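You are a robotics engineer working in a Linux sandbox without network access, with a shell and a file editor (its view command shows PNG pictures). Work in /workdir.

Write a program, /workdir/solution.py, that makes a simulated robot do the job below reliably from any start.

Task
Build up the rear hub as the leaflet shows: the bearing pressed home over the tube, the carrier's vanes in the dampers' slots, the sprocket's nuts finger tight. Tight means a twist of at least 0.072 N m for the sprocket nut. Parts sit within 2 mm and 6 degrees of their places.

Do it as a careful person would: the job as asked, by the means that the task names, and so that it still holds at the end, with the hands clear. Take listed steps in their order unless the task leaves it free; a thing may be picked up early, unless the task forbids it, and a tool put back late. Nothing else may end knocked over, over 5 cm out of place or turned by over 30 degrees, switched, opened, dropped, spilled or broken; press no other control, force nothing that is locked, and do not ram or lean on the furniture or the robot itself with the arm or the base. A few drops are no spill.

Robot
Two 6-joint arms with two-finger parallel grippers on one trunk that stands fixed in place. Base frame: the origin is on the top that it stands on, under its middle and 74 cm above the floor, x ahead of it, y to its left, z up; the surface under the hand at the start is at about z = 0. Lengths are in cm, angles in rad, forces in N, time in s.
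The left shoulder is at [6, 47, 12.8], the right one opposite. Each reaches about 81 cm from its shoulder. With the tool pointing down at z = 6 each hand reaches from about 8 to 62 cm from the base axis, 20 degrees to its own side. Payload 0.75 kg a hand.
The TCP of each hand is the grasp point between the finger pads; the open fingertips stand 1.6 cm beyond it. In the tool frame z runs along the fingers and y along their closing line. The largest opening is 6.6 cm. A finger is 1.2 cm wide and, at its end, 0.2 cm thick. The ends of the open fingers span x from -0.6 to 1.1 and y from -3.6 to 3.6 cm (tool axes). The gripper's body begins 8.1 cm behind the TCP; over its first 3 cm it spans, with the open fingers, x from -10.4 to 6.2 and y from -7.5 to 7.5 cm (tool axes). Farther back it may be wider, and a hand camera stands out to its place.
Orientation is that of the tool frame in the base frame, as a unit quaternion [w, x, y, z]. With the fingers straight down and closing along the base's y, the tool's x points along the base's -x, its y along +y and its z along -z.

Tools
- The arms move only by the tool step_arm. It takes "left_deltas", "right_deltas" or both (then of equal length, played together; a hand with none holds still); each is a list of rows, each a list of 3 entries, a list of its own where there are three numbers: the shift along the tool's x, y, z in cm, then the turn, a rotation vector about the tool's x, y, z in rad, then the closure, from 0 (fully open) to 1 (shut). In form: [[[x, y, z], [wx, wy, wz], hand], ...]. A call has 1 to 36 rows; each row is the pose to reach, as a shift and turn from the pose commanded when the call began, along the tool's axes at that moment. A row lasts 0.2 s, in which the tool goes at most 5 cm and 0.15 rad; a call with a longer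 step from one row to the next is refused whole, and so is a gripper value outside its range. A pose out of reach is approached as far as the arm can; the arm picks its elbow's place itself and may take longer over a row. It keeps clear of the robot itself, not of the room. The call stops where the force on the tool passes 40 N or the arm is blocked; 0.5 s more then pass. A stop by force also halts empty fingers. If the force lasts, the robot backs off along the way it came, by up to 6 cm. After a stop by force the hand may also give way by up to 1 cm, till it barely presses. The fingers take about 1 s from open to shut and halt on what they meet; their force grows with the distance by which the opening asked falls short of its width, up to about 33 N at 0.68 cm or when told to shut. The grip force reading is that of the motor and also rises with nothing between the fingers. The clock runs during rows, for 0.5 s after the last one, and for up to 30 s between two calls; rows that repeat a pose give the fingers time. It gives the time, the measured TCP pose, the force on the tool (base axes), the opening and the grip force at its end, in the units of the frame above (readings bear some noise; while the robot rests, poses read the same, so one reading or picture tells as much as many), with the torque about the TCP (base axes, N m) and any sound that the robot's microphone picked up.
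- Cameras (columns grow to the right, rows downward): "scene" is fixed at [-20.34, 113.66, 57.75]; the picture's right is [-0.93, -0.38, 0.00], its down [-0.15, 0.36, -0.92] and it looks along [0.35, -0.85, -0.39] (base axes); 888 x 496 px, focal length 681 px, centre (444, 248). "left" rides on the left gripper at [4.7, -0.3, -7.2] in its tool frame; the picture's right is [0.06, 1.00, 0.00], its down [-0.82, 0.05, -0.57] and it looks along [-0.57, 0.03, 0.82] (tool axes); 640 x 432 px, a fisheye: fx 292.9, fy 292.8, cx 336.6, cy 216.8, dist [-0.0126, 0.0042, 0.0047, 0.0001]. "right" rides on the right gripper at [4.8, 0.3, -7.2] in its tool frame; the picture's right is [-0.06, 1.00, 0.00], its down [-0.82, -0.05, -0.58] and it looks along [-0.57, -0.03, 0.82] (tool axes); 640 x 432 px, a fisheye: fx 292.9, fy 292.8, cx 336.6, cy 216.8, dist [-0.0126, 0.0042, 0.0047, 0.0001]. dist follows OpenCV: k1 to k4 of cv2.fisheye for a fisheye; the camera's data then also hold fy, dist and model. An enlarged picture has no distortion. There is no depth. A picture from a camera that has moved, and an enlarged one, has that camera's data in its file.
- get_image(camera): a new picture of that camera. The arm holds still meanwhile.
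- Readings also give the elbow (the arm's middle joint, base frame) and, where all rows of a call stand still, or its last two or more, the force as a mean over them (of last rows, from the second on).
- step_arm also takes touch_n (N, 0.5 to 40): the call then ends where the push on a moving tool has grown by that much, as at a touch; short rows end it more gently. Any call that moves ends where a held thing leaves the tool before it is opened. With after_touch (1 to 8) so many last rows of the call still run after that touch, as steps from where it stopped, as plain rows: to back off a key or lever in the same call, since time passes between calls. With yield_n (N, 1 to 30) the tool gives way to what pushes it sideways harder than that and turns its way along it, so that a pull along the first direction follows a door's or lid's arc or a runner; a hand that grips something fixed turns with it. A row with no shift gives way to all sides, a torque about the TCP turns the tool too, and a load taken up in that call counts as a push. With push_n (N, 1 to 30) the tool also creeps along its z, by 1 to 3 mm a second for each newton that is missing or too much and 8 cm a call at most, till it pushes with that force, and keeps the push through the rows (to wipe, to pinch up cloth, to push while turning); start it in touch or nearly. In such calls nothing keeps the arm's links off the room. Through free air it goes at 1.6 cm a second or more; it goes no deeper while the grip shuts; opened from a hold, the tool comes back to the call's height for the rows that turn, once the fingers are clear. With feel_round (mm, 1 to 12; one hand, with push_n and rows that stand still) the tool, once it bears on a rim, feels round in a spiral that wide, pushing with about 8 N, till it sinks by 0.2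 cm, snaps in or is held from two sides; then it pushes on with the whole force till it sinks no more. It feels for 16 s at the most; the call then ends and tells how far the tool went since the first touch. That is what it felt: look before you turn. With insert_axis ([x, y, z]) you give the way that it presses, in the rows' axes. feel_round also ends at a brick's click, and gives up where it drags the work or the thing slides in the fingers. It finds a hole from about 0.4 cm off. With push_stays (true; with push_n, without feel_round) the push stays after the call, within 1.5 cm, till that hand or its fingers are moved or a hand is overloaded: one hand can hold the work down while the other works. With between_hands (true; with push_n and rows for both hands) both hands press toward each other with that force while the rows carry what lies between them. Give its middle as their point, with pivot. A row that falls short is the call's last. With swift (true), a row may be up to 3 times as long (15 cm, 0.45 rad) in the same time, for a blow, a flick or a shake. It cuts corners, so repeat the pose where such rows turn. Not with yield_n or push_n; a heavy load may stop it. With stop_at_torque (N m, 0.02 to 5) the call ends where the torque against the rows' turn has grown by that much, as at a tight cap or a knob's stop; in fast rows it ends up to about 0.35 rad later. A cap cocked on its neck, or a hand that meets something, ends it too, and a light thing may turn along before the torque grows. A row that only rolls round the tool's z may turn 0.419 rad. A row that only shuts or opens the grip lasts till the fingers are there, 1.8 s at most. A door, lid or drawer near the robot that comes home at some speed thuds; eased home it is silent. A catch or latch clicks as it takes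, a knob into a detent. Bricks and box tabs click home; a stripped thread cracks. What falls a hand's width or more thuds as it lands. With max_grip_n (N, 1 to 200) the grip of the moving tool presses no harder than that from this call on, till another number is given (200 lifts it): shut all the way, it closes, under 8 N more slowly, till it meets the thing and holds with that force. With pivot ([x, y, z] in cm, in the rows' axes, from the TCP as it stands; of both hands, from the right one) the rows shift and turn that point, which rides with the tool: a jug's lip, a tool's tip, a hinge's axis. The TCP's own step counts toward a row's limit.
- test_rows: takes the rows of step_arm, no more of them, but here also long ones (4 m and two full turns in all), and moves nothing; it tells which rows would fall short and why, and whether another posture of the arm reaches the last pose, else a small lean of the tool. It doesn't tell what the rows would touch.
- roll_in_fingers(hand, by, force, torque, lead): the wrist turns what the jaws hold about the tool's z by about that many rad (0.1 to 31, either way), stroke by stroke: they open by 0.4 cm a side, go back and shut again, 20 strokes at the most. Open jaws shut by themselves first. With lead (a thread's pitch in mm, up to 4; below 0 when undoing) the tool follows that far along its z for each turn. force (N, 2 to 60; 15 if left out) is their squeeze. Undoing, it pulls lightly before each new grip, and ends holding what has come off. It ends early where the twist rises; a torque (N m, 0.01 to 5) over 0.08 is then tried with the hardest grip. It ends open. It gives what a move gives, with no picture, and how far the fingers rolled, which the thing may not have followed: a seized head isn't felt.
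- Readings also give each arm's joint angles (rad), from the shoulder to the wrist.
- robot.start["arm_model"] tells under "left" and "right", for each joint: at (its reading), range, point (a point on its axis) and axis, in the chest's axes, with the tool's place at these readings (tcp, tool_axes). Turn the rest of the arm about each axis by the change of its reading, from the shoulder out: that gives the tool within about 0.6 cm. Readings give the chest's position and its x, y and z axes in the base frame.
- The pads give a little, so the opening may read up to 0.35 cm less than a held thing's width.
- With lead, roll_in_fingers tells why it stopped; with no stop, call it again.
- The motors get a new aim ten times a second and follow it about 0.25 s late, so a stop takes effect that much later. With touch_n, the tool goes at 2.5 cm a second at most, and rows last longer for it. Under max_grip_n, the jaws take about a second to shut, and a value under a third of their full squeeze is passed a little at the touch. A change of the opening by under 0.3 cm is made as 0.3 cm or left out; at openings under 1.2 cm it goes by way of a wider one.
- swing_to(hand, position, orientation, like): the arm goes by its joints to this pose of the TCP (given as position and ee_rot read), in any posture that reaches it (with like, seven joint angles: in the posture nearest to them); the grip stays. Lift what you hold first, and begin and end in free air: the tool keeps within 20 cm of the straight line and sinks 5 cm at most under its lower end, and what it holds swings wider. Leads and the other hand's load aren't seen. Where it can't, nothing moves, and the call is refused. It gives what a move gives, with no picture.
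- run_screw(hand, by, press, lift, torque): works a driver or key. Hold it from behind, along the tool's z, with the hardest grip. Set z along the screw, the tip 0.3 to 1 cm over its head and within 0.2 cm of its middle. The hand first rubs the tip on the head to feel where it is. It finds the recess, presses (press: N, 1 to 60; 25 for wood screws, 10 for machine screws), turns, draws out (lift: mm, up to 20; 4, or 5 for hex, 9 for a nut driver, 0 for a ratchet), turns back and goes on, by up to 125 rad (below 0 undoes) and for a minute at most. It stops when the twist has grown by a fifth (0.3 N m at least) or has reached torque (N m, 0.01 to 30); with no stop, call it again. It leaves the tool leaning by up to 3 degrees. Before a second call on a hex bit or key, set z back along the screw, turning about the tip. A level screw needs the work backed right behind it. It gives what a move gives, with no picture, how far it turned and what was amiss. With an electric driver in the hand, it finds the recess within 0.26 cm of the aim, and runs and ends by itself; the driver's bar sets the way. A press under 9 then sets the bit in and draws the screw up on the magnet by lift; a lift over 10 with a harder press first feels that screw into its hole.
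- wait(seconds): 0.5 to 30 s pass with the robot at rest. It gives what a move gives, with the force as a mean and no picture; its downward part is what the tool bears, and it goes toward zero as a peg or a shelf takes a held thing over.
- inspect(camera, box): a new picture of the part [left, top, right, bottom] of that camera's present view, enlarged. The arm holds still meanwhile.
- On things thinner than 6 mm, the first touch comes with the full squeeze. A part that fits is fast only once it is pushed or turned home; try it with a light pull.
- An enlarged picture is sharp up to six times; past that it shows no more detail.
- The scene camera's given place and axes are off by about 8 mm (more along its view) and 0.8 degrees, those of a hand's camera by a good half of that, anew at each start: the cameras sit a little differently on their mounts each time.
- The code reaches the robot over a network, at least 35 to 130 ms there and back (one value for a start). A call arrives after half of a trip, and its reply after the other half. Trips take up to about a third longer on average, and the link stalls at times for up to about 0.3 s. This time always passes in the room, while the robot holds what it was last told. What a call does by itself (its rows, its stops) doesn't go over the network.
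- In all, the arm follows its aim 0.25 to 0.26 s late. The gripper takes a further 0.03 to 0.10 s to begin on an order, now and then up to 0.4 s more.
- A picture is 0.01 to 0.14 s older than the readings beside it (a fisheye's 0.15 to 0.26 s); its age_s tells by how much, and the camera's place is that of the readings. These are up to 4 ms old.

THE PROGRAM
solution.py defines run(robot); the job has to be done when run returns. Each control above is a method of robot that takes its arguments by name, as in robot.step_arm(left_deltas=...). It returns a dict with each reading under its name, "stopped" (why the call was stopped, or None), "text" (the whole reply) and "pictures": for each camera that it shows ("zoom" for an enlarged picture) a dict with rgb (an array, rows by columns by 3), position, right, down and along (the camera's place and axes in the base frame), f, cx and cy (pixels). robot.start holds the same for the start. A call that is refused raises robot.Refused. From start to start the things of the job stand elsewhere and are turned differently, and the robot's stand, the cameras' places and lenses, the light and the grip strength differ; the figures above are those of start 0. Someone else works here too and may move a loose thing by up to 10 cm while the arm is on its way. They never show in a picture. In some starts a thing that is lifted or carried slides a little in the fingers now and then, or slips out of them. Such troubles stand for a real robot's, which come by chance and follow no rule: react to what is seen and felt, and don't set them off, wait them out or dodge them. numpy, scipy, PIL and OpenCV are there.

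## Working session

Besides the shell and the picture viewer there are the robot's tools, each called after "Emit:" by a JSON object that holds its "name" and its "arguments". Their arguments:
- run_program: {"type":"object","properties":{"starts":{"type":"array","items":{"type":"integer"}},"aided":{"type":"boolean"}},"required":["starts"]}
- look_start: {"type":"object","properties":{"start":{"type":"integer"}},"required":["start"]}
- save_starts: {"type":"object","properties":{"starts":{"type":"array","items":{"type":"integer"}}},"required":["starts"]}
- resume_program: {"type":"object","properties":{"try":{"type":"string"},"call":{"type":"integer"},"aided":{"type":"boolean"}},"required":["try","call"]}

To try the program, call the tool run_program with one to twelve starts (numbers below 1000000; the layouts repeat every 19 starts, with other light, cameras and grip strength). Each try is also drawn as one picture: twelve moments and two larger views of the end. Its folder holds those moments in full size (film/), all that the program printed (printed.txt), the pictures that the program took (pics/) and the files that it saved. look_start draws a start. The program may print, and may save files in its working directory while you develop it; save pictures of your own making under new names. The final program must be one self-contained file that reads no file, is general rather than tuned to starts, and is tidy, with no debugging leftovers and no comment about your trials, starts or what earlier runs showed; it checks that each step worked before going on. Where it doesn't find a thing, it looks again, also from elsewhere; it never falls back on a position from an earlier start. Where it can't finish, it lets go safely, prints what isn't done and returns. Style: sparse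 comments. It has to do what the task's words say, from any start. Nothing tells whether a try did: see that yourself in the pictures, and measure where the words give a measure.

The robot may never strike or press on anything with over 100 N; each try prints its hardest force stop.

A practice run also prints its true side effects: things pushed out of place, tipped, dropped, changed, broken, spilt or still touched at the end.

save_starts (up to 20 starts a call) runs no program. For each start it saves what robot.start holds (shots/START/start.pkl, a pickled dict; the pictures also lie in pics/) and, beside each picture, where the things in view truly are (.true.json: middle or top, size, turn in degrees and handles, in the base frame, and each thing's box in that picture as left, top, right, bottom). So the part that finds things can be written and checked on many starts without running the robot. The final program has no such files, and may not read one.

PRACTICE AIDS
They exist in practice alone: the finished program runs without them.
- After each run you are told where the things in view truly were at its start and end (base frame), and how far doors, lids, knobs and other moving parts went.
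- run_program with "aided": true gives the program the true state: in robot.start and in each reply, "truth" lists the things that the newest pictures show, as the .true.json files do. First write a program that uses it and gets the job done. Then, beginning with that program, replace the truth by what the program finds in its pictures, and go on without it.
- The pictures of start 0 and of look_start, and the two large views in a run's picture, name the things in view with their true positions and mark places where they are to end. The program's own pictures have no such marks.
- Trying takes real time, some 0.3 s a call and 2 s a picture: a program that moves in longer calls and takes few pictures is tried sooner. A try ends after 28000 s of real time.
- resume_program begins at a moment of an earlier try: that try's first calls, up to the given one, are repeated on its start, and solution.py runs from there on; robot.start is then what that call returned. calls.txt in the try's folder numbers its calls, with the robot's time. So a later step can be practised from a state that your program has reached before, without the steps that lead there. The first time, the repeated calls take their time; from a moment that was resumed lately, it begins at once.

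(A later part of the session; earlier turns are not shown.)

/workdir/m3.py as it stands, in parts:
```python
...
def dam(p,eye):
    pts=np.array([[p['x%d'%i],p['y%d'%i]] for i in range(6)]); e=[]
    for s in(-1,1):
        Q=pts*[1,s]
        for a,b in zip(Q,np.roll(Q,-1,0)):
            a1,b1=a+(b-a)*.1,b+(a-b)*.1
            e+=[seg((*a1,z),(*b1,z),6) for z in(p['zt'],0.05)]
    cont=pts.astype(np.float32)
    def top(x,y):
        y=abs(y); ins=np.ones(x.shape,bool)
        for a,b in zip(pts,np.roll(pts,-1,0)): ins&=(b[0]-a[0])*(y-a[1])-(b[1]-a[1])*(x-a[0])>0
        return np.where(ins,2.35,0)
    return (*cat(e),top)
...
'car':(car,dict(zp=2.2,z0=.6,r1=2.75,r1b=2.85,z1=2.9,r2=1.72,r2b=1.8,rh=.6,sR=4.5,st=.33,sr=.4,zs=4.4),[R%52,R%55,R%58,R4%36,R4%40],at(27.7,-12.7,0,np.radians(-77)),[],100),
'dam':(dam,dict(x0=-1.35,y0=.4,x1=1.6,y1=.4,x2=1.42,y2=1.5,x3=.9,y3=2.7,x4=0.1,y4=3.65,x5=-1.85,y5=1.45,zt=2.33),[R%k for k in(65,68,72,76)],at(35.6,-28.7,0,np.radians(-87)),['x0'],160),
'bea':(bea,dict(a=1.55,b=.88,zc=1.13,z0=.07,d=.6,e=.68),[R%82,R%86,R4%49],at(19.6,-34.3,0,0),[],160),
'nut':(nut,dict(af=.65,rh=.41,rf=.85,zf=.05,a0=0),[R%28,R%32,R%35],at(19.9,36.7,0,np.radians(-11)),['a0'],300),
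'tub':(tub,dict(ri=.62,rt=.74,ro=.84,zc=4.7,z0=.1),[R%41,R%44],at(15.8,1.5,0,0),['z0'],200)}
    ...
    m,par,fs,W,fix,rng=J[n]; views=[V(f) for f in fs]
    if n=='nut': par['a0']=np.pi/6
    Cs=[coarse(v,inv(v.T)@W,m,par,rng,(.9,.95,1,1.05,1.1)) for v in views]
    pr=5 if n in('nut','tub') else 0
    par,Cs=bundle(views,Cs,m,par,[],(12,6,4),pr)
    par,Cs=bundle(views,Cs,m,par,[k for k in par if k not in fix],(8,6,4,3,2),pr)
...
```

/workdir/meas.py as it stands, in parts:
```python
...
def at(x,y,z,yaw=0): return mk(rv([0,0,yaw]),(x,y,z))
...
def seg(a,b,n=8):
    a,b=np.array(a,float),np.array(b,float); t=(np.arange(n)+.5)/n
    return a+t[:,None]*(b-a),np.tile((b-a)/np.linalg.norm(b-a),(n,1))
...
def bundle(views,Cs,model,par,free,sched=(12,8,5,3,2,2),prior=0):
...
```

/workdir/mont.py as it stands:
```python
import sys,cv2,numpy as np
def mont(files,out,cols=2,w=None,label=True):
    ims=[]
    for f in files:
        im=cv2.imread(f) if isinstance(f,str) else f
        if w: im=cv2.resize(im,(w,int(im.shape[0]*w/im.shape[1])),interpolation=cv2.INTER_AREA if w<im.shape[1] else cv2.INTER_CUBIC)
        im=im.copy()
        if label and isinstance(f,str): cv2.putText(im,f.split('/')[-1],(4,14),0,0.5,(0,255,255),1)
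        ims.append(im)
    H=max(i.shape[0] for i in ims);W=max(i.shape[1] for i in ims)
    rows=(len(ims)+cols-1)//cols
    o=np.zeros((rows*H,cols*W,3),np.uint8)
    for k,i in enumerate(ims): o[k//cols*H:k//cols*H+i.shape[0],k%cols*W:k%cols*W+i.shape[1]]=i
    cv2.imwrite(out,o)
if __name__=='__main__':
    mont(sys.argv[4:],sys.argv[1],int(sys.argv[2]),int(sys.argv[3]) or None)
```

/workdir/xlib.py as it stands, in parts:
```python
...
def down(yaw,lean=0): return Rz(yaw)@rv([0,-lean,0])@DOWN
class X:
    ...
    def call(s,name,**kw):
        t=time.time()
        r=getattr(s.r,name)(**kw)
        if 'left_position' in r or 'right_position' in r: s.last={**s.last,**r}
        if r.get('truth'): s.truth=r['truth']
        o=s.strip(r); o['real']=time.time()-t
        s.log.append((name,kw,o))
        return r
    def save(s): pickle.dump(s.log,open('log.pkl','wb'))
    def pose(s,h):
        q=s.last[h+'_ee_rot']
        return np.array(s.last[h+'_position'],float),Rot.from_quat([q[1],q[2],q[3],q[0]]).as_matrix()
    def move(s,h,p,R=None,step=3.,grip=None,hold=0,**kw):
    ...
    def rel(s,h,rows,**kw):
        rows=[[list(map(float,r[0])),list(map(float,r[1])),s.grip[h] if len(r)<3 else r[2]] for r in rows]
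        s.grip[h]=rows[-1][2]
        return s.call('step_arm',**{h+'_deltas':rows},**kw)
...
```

View /workdir/tmp/a.png

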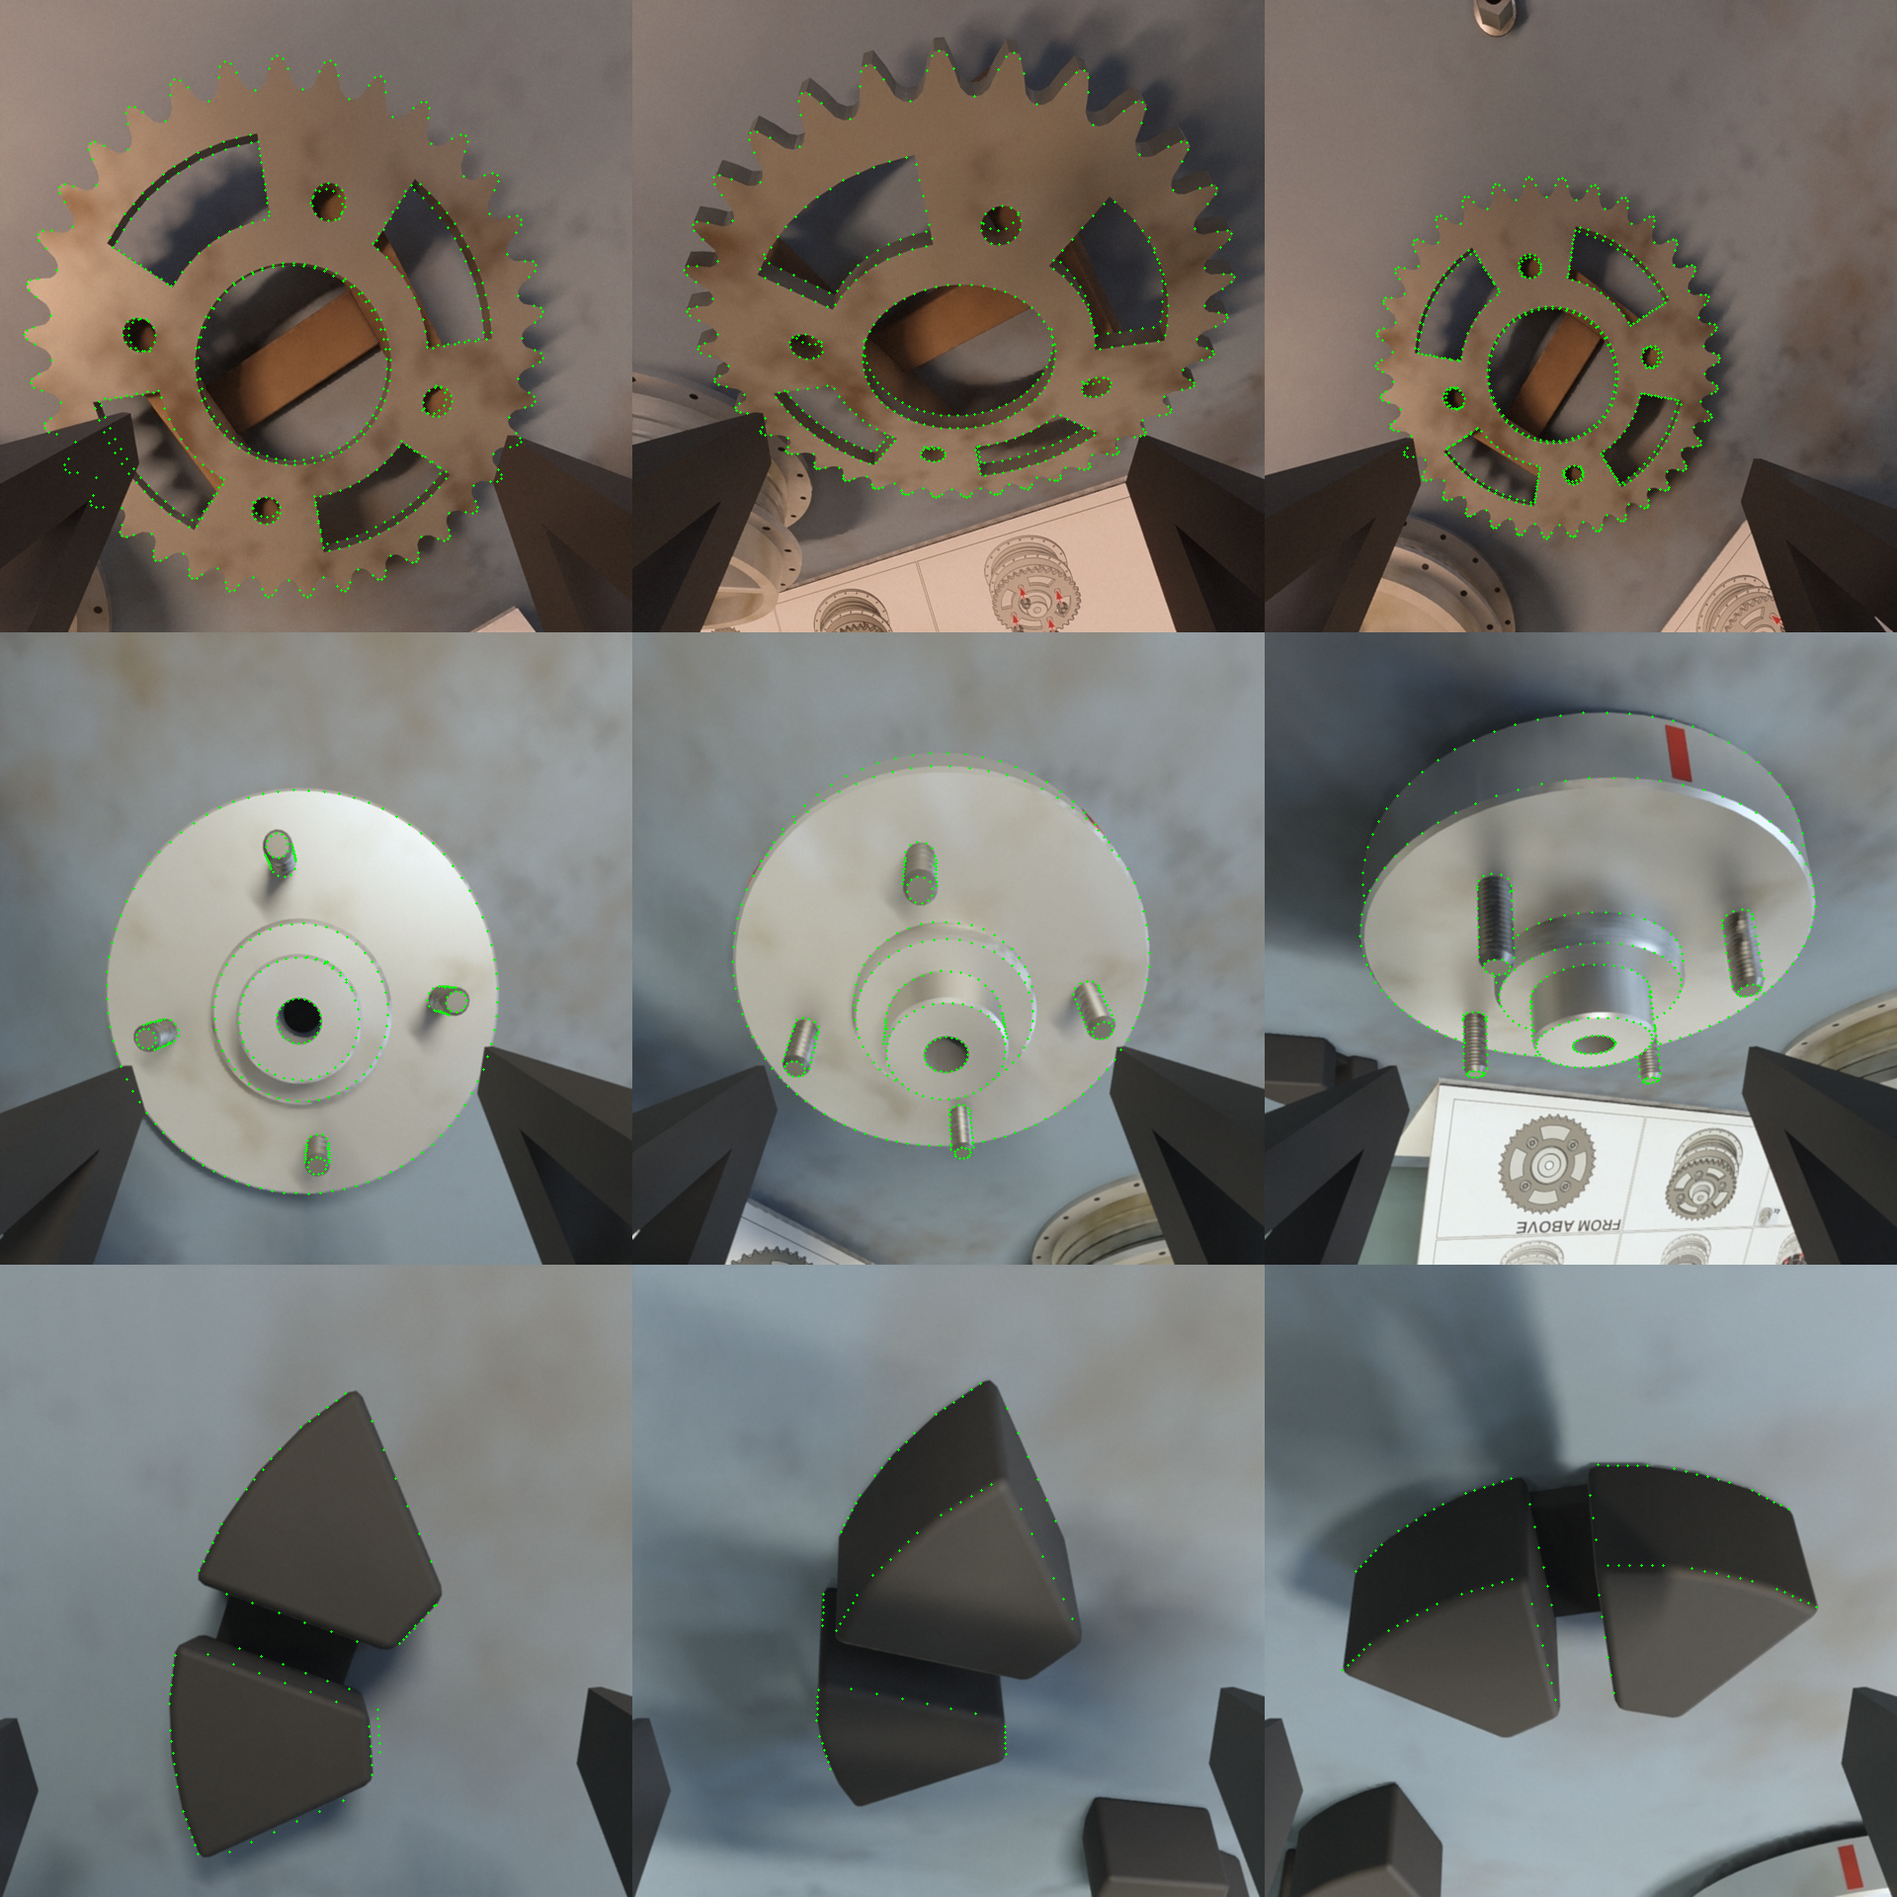

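```bash
cd /workdir; python3 - <<'EOF'
s=open('m3.py').read()
s=s.replace("return np.where(ins,2.35,0)","return np.where(ins,p['zt'],0)").replace("for z in(p['zt'],0.05)]","for z in(p['zt'],0.06)]\n            e+=[seg((*a,.3),(*a,2.1),4)] if 0 else []")
s=s.replace("dict(x0=-1.35,y0=.4,x1=1.6,y1=.4,x2=1.42,y2=1.5,x3=.9,y3=2.7,x4=0.1,y4=3.65,x5=-1.85,y5=1.45,zt=2.33),[R%k for k in(65,68,72,76)],at(35.6,-28.7,0,np.radians(-87)),['x0']","dict(x0=-1.35,y0=.45,x1=1.75,y1=.45,x2=1.5,y2=1.7,x3=.95,y3=2.85,x4=0.2,y4=3.85,x5=-1.85,y5=1.5,zt=2.34),[R%k for k in(65,68,72,76)]+[R4%45],at(35.6,-28.7,0,np.radians(-87)),['x0','zt']")
s=s.replace("par,Cs=bundle(views,Cs,m,par,[],(12,6,4),pr)","par,Cs=bundle(views,Cs,m,par,[],(12,6,4),pr if n!='dam' else 100)")
open('m3.py','w').write(s)
EOF
export OMP_NUM_THREADS=1; time python3 m3.py dam bea nut tub; python3 mont.py tmp/a.png 1 1440 tmp/a.png
```

```text
med res 0.561 {}
med res 0.19 {'y0': 0.509, 'x1': 1.905, 'y1': 0.499, 'x2': 1.634, 'y2': 1.848, 'x3': 1.052, 'y3': 3.045, 'x4': 0.434, 'y4': 3.856, 'x5': -1.825, 'y5': 1.577}
065_zoom.png [-0.47  0.73  0.39] [-1.88 -0.   -3.41]
068_zoom.png [-0.54  0.36  0.09] [ 0.78  0.97 -3.49]
072_zoom.png [-0.39 -0.41  0.08] [ 1.12  1.13 -3.24]
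076_zoom.png [ 0.74 -0.2   0.05] [-0.15  1.42 -2.93]
045_zoom.png [-0.62  0.55  0.44] [-0.94 -0.27 -3.06]
med res 0.585 {}
med res 0.211 {'a': 1.541, 'b': 0.886, 'zc': 1.116, 'z0': 0.039, 'd': 0.593, 'e': 0.676}
082_zoom.png [-0.21  0.54  0.21] [  0.11   0.95 -12.58]
086_zoom.png [-1.05  3.45 -0.23] [  1.35   0.95 -22.97]
049_zoom.png [-0.45  0.41  0.11] [ 0.64  0.62 -4.37]
med res 0.804 {}
med res 0.162 {'af': 0.483, 'rh': 0.319, 'rf': 0.626, 'zf': 0.349}
028_zoom.png [ 0.22 -0.19 -3.51] [ 2.34 -1.89  6.51]
032_zoom.png [ 1.2  -3.85 -2.75] [ 2.05 -1.09 28.06]
035_zoom.png [ 2.19 -1.73 -2.54] [ 0.65 -2.14  5.29]
med res 0.435 {}
med res 0.158 {'ri': 0.593, 'rt': 0.723, 'ro': 0.823, 'zc': 4.698}
041_zoom.png [-0.45 -1.23 -0.91] [ 0.84 -0.95 28.61]
044_zoom.png [-2.1  -2.61 -0.57] [-0.23 -1.58 10.28]
real	0m9.668s
user	0m9.581s
sys	0m0.076s
```

View /workdir/tmp/a.png

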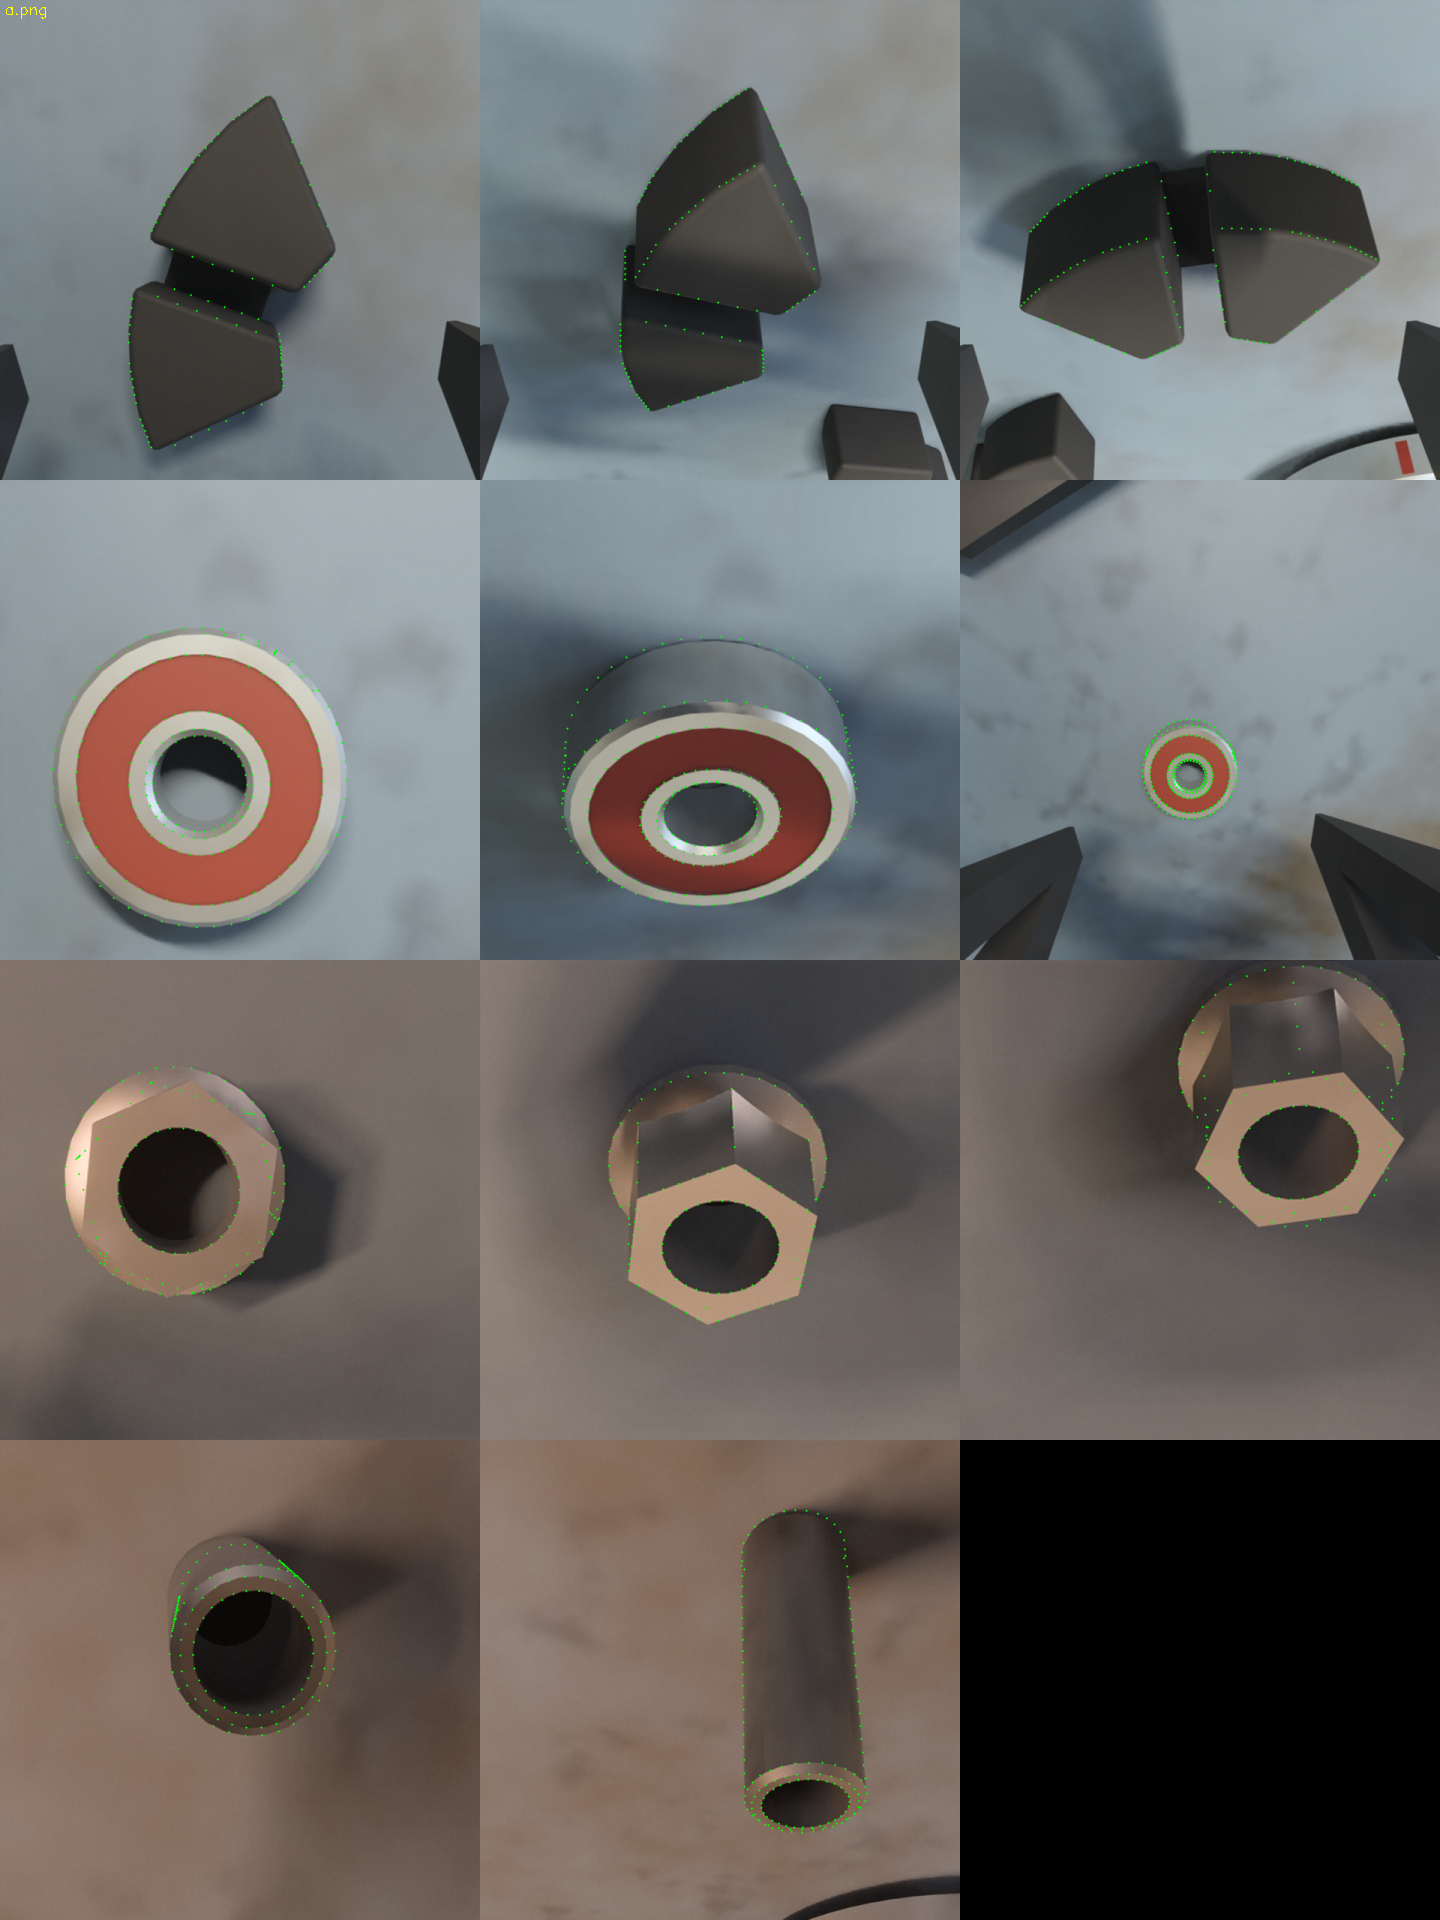

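```bash
cd /workdir; sed -i "s/if n=='nut': par\['a0'\]=np.pi\/6/pass/; s/\['a0'\],300/['a0','af'],300/" m3.py; OMP_NUM_THREADS=1 python3 m3.py nut
cat > x1.py <<'EOF'
def run(robot):
    x=X(robot)
    T=lambda n,k=0:np.array([t for t in robot.start['truth'] if n in t['name']][k]['centre'])
    hub=T('hub'); spr=T('rear sprocket'); car=T('carrier')
    rng=np.random.default_rng(int(hub[0]*10))
    for h,sg in(('left',1),('right',-1)):
        x.move(h,[22,sg*45,26],down(0))
    for h,sg in(('left',1),('right',-1)):
        x.move(h,[30,sg*45,20],down(0))
        for g in(0,.3,.6,.85,1):
            x.rel(h,[[[0,0,0],[0,0,0],g]]*3)
            x.call('inspect',camera=h,box=[196,80,476,360])
        x.rel(h,[[[0,0,0],[0,0,0],0]]*3)
        n=0
        while n<36:
            tgt=[hub,spr if h=='left' else car][n%2]
            r=rng.uniform(24,54); az=-sg*rng.uniform(-.1,1.4)
            p=np.array([6+r*np.cos(az),sg*47+r*np.sin(az),rng.uniform(12,24)])
            d=tgt-p
            if p[0]>38 or np.hypot(*p[:2])<18 or not 3<np.hypot(*d[:2])<24: continue
            yaw=np.arctan2(d[1],d[0])+rng.uniform(-.3,.3); yaw=az+(yaw-az+np.pi)%(2*np.pi)-np.pi
            if abs(yaw-az)>2.7: continue
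            R=down(yaw,rng.uniform(-.25,.25))
            cam=p+R@[4.7,0,-7.2]; v=R.T@(tgt-cam); v/=np.linalg.norm(v)
            c=np.array([v[1],v@[-.82,0,-.57],v@[-.57,0,.82]]); th=np.arccos(c[2]); uv=c[:2]/np.linalg.norm(c[:2])*th*293+[336,217]
            k=293*9.5/np.linalg.norm(tgt-cam)
            if uv[1]-k*.8<0 or uv[1]>250 or abs(uv[0]-336)>50: continue
            p0,R0=x.pose(h); y0=np.arctan2(-R0[1,0],-R0[0,0]); a0=np.arctan2(p0[1]-sg*47,p0[0]-6); y0=a0+(y0-a0+np.pi)%(2*np.pi)-np.pi
            if abs(y0-yaw)>2.5: x.move(h,(p+p0)/2,down((y0+yaw)/2))
            x.move(h,p,R,hold=2)
            x.call('inspect',camera=h,box=[int(uv[0]-k),int(max(0,uv[1]-k)),int(uv[0]+k),int(uv[1]+k)])
            x.log[-1][2]['tgt']=n%2
            n+=1
        x.move(h,[22,sg*45,26],down(0))
    x.move('left',[25,8,22],down(0,0),grip=.5)
    x.move('right',[25,-14,22],down(1.57,.6))
    x.call('get_image',camera='right'); x.call('inspect',camera='right',box=[246,200,426,380])
    x.move('left',[25,8,22],down(-1.57,0),grip=.5)
    x.call('inspect',camera='right',box=[246,200,426,380])
    x.save()
EOF
cat xlib.py x1.py > solution.py
```

```text
med res 0.654 {}
med res 0.139 {'rh': 0.429, 'rf': 0.844, 'zf': 0.106}
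028_zoom.png [ 0.04 -0.09 -0.82] [ 2.22 -2.06 -2.37]
032_zoom.png [ 0.44 -0.39 -0.61] [ 1.66 -1.6  -1.89]
035_zoom.png [ 0.52 -0.61 -0.5 ] [ 0.48 -2.12 -2.28]
```

Emit:
{"name": "run_program", "arguments": {"starts": [6,12,17], "aided": true}}

```text
start 6: the program ran to its end; ended at 280 s after 184 calls; force stops 0; side effects: none; picture: runs/006_start6/film.png
truly, at the start (base frame, cm): rear wheel hub middle [27.5, 6.0, 3.5], turned -80.0 degrees; distance tube middle [20.5, -8.3, 2.4], turned 4.0 degrees; rubber damper middle [28.7, -28.6, 1.2], turned 147.0 degrees; rubber damper middle [13.2, -29.7, 1.2], turned 88.0 degrees; rubber damper middle [48.9, -26.6, 1.2], turned -113.0 degrees; rubber damper middle [7.7, -12.3, 1.2], turned -134.0 degrees; sprocket carrier middle [39.5, -11.8, 2.3], turned -77.0 degrees; rear sprocket middle [34.5, 26.0, 2.5], turned -90.0 degrees; wheel bearing middle [43.5, -35.0, 0.6], turned 125.0 degrees; sprocket nut middle [20.1, 33.7, 0.5], turned 14.0 degrees; sprocket nut middle [36.4, 18.5, 0.5], turned -49.0 degrees; sprocket nut middle [11.3, -3.9, 0.5], turned 103.0 degrees; sprocket nut middle [10.6, 20.2, 0.5], turned 57.0 degrees; leaflet middle [59.6, 13.6, 13.3], turned -93.0 degrees
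truly, at the end (base frame, cm): rear wheel hub middle [27.5, 6.0, 3.5], turned -80.0 degrees; distance tube middle [20.5, -8.3, 2.4], turned 4.0 degrees; rubber damper middle [28.7, -28.6, 1.2], turned 147.0 degrees; rubber damper middle [13.2, -29.7, 1.2], turned 88.0 degrees; rubber damper middle [48.9, -26.6, 1.2], turned -113.0 degrees; rubber damper middle [7.7, -12.3, 1.2], turned -134.0 degrees; sprocket carrier middle [39.5, -11.8, 2.3], turned -77.0 degrees; rear sprocket middle [34.5, 26.0, 2.5], turned -90.0 degrees; wheel bearing middle [43.5, -35.0, 0.6], turned 125.0 degrees; sprocket nut middle [20.1, 33.7, 0.5], turned 14.0 degrees; sprocket nut middle [36.4, 18.5, 0.5], turned -49.0 degrees; sprocket nut middle [11.3, -3.9, 0.5], turned 103.0 degrees; sprocket nut middle [10.6, 20.2, 0.5], turned 57.0 degrees; leaflet middle [59.6, 13.6, 13.3], turned -93.0 degrees

start 12: the program ran to its end; ended at 277 s after 183 calls; force stops 0; side effects: none; picture: runs/006_start12/film.png
truly, at the start (base frame, cm): rear wheel hub middle [32.9, 3.6, 3.5], turned 92.0 degrees; distance tube middle [31.1, -33.2, 2.4], turned -149.0 degrees; rubber damper middle [45.7, -34.7, 1.2], turned 89.0 degrees; rubber damper middle [19.6, -13.0, 1.2], turned -8.0 degrees; rubber damper middle [21.0, -29.3, 1.2], turned -55.0 degrees; rubber damper middle [40.5, -40.8, 1.2], turned 89.0 degrees; sprocket carrier middle [31.9, -15.6, 2.3], turned -78.0 degrees; rear sprocket middle [34.5, 21.0, 2.5], turned -90.0 degrees; wheel bearing middle [20.3, 0.4, 0.6], turned 46.0 degrees; sprocket nut middle [15.7, 22.7, 0.5], turned -118.0 degrees; sprocket nut middle [14.8, 1.0, 0.5], turned 144.0 degrees; sprocket nut middle [34.7, 28.4, 0.5],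 turned 147.0 degrees; sprocket nut middle [21.9, 6.4, 0.5], turned -68.0 degrees; leaflet middle [57.5, -6.4, 13.3], turned -80.0 degrees
truly, at the end (base frame, cm): rear wheel hub middle [32.9, 3.6, 3.5], turned 92.0 degrees; distance tube middle [31.1, -33.2, 2.4], turned -149.0 degrees; rubber damper middle [45.7, -34.7, 1.2], turned 89.0 degrees; rubber damper middle [19.6, -13.0, 1.2], turned -8.0 degrees; rubber damper middle [21.0, -29.3, 1.2], turned -55.0 degrees; rubber damper middle [40.5, -40.8, 1.2], turned 89.0 degrees; sprocket carrier middle [31.9, -15.6, 2.3], turned -78.0 degrees; rear sprocket middle [34.5, 21.0, 2.5], turned -90.0 degrees; wheel bearing middle [20.3, 0.4, 0.6], turned 46.0 degrees; sprocket nut middle [15.7, 22.7, 0.5], turned -118.0 degrees; sprocket nut middle [14.8, 1.0, 0.5], turned 144.0 degrees; sprocket nut middle [34.7, 28.4, 0.5], turned 147.0 degrees; sprocket nut middle [21.9, 6.4, 0.5], turned -68.0 degrees; leaflet middle [57.5, -6.4, 13.3], turned -80.0 degrees

start 17: the program ran to its end; ended at 319 s after 191 calls; force stops 0; side effects: none; picture: runs/006_start17/film.png
truly, at the start (base frame, cm): rear wheel hub middle [27.1, 7.1, 3.5], turned -6.0 degrees; distance tube middle [17.5, 18.7, 2.4], turned -109.0 degrees; rubber damper middle [52.3, -38.6, 1.2], turned 159.0 degrees; rubber damper middle [25.2, -34.0, 1.2], turned -123.0 degrees; rubber damper middle [35.9, -32.9, 1.2], turned 10.0 degrees; rubber damper middle [21.9, -23.5, 1.2], turned 176.0 degrees; sprocket carrier middle [40.9, -18.3, 2.3], turned -94.0 degrees; rear sprocket middle [39.5, 26.0, 2.5], turned -90.0 degrees; wheel bearing middle [22.8, -8.8, 0.6], turned -60.0 degrees; sprocket nut middle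 [21.4, 37.6, 0.5], turned 116.0 degrees; sprocket nut middle [14.9, 7.0, 0.5], turned 78.0 degrees; sprocket nut middle [52.7, 23.5, 0.5], turned 93.0 degrees; sprocket nut middle [25.8, 23.1, 0.5], turned 143.0 degrees; leaflet middle [61.7, -1.5, 13.3], turned -87.0 degrees
truly, at the end (base frame, cm): rear wheel hub middle [27.1, 7.1, 3.5], turned -6.0 degrees; distance tube middle [17.5, 18.7, 2.4], turned -109.0 degrees; rubber damper middle [52.3, -38.6, 1.2], turned 159.0 degrees; rubber damper middle [25.2, -34.0, 1.2], turned -123.0 degrees; rubber damper middle [35.9, -32.9, 1.2], turned 10.0 degrees; rubber damper middle [21.9, -23.5, 1.2], turned 176.0 degrees; sprocket carrier middle [40.9, -18.3, 2.3], turned -94.0 degrees; rear sprocket middle [39.5, 26.0, 2.5], turned -90.0 degrees; wheel bearing middle [22.8, -8.8, 0.6], turned -60.0 degrees; sprocket nut middle [21.4, 37.6, 0.5], turned 116.0 degrees; sprocket nut middle [14.9, 7.0, 0.5], turned 78.0 degrees; sprocket nut middle [52.7, 23.5, 0.5], turned 93.0 degrees; sprocket nut middle [25.8, 23.1, 0.5], turned 143.0 degrees; leaflet middle [61.7, -1.5, 13.3], turned -87.0 degrees
```

```bash
cd /workdir; ls -d runs/* | tail -3; d=$(ls -d runs/* | tail -1); f=($d/pics/*zoom.png); python3 mont.py tmp/a.png 3 0 ${f[0]} ${f[2]} ${f[4]} ${f[41]} ${f[-2]} ${f[-1]}
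```

```text
runs/006_start12
runs/006_start17
runs/006_start6
```

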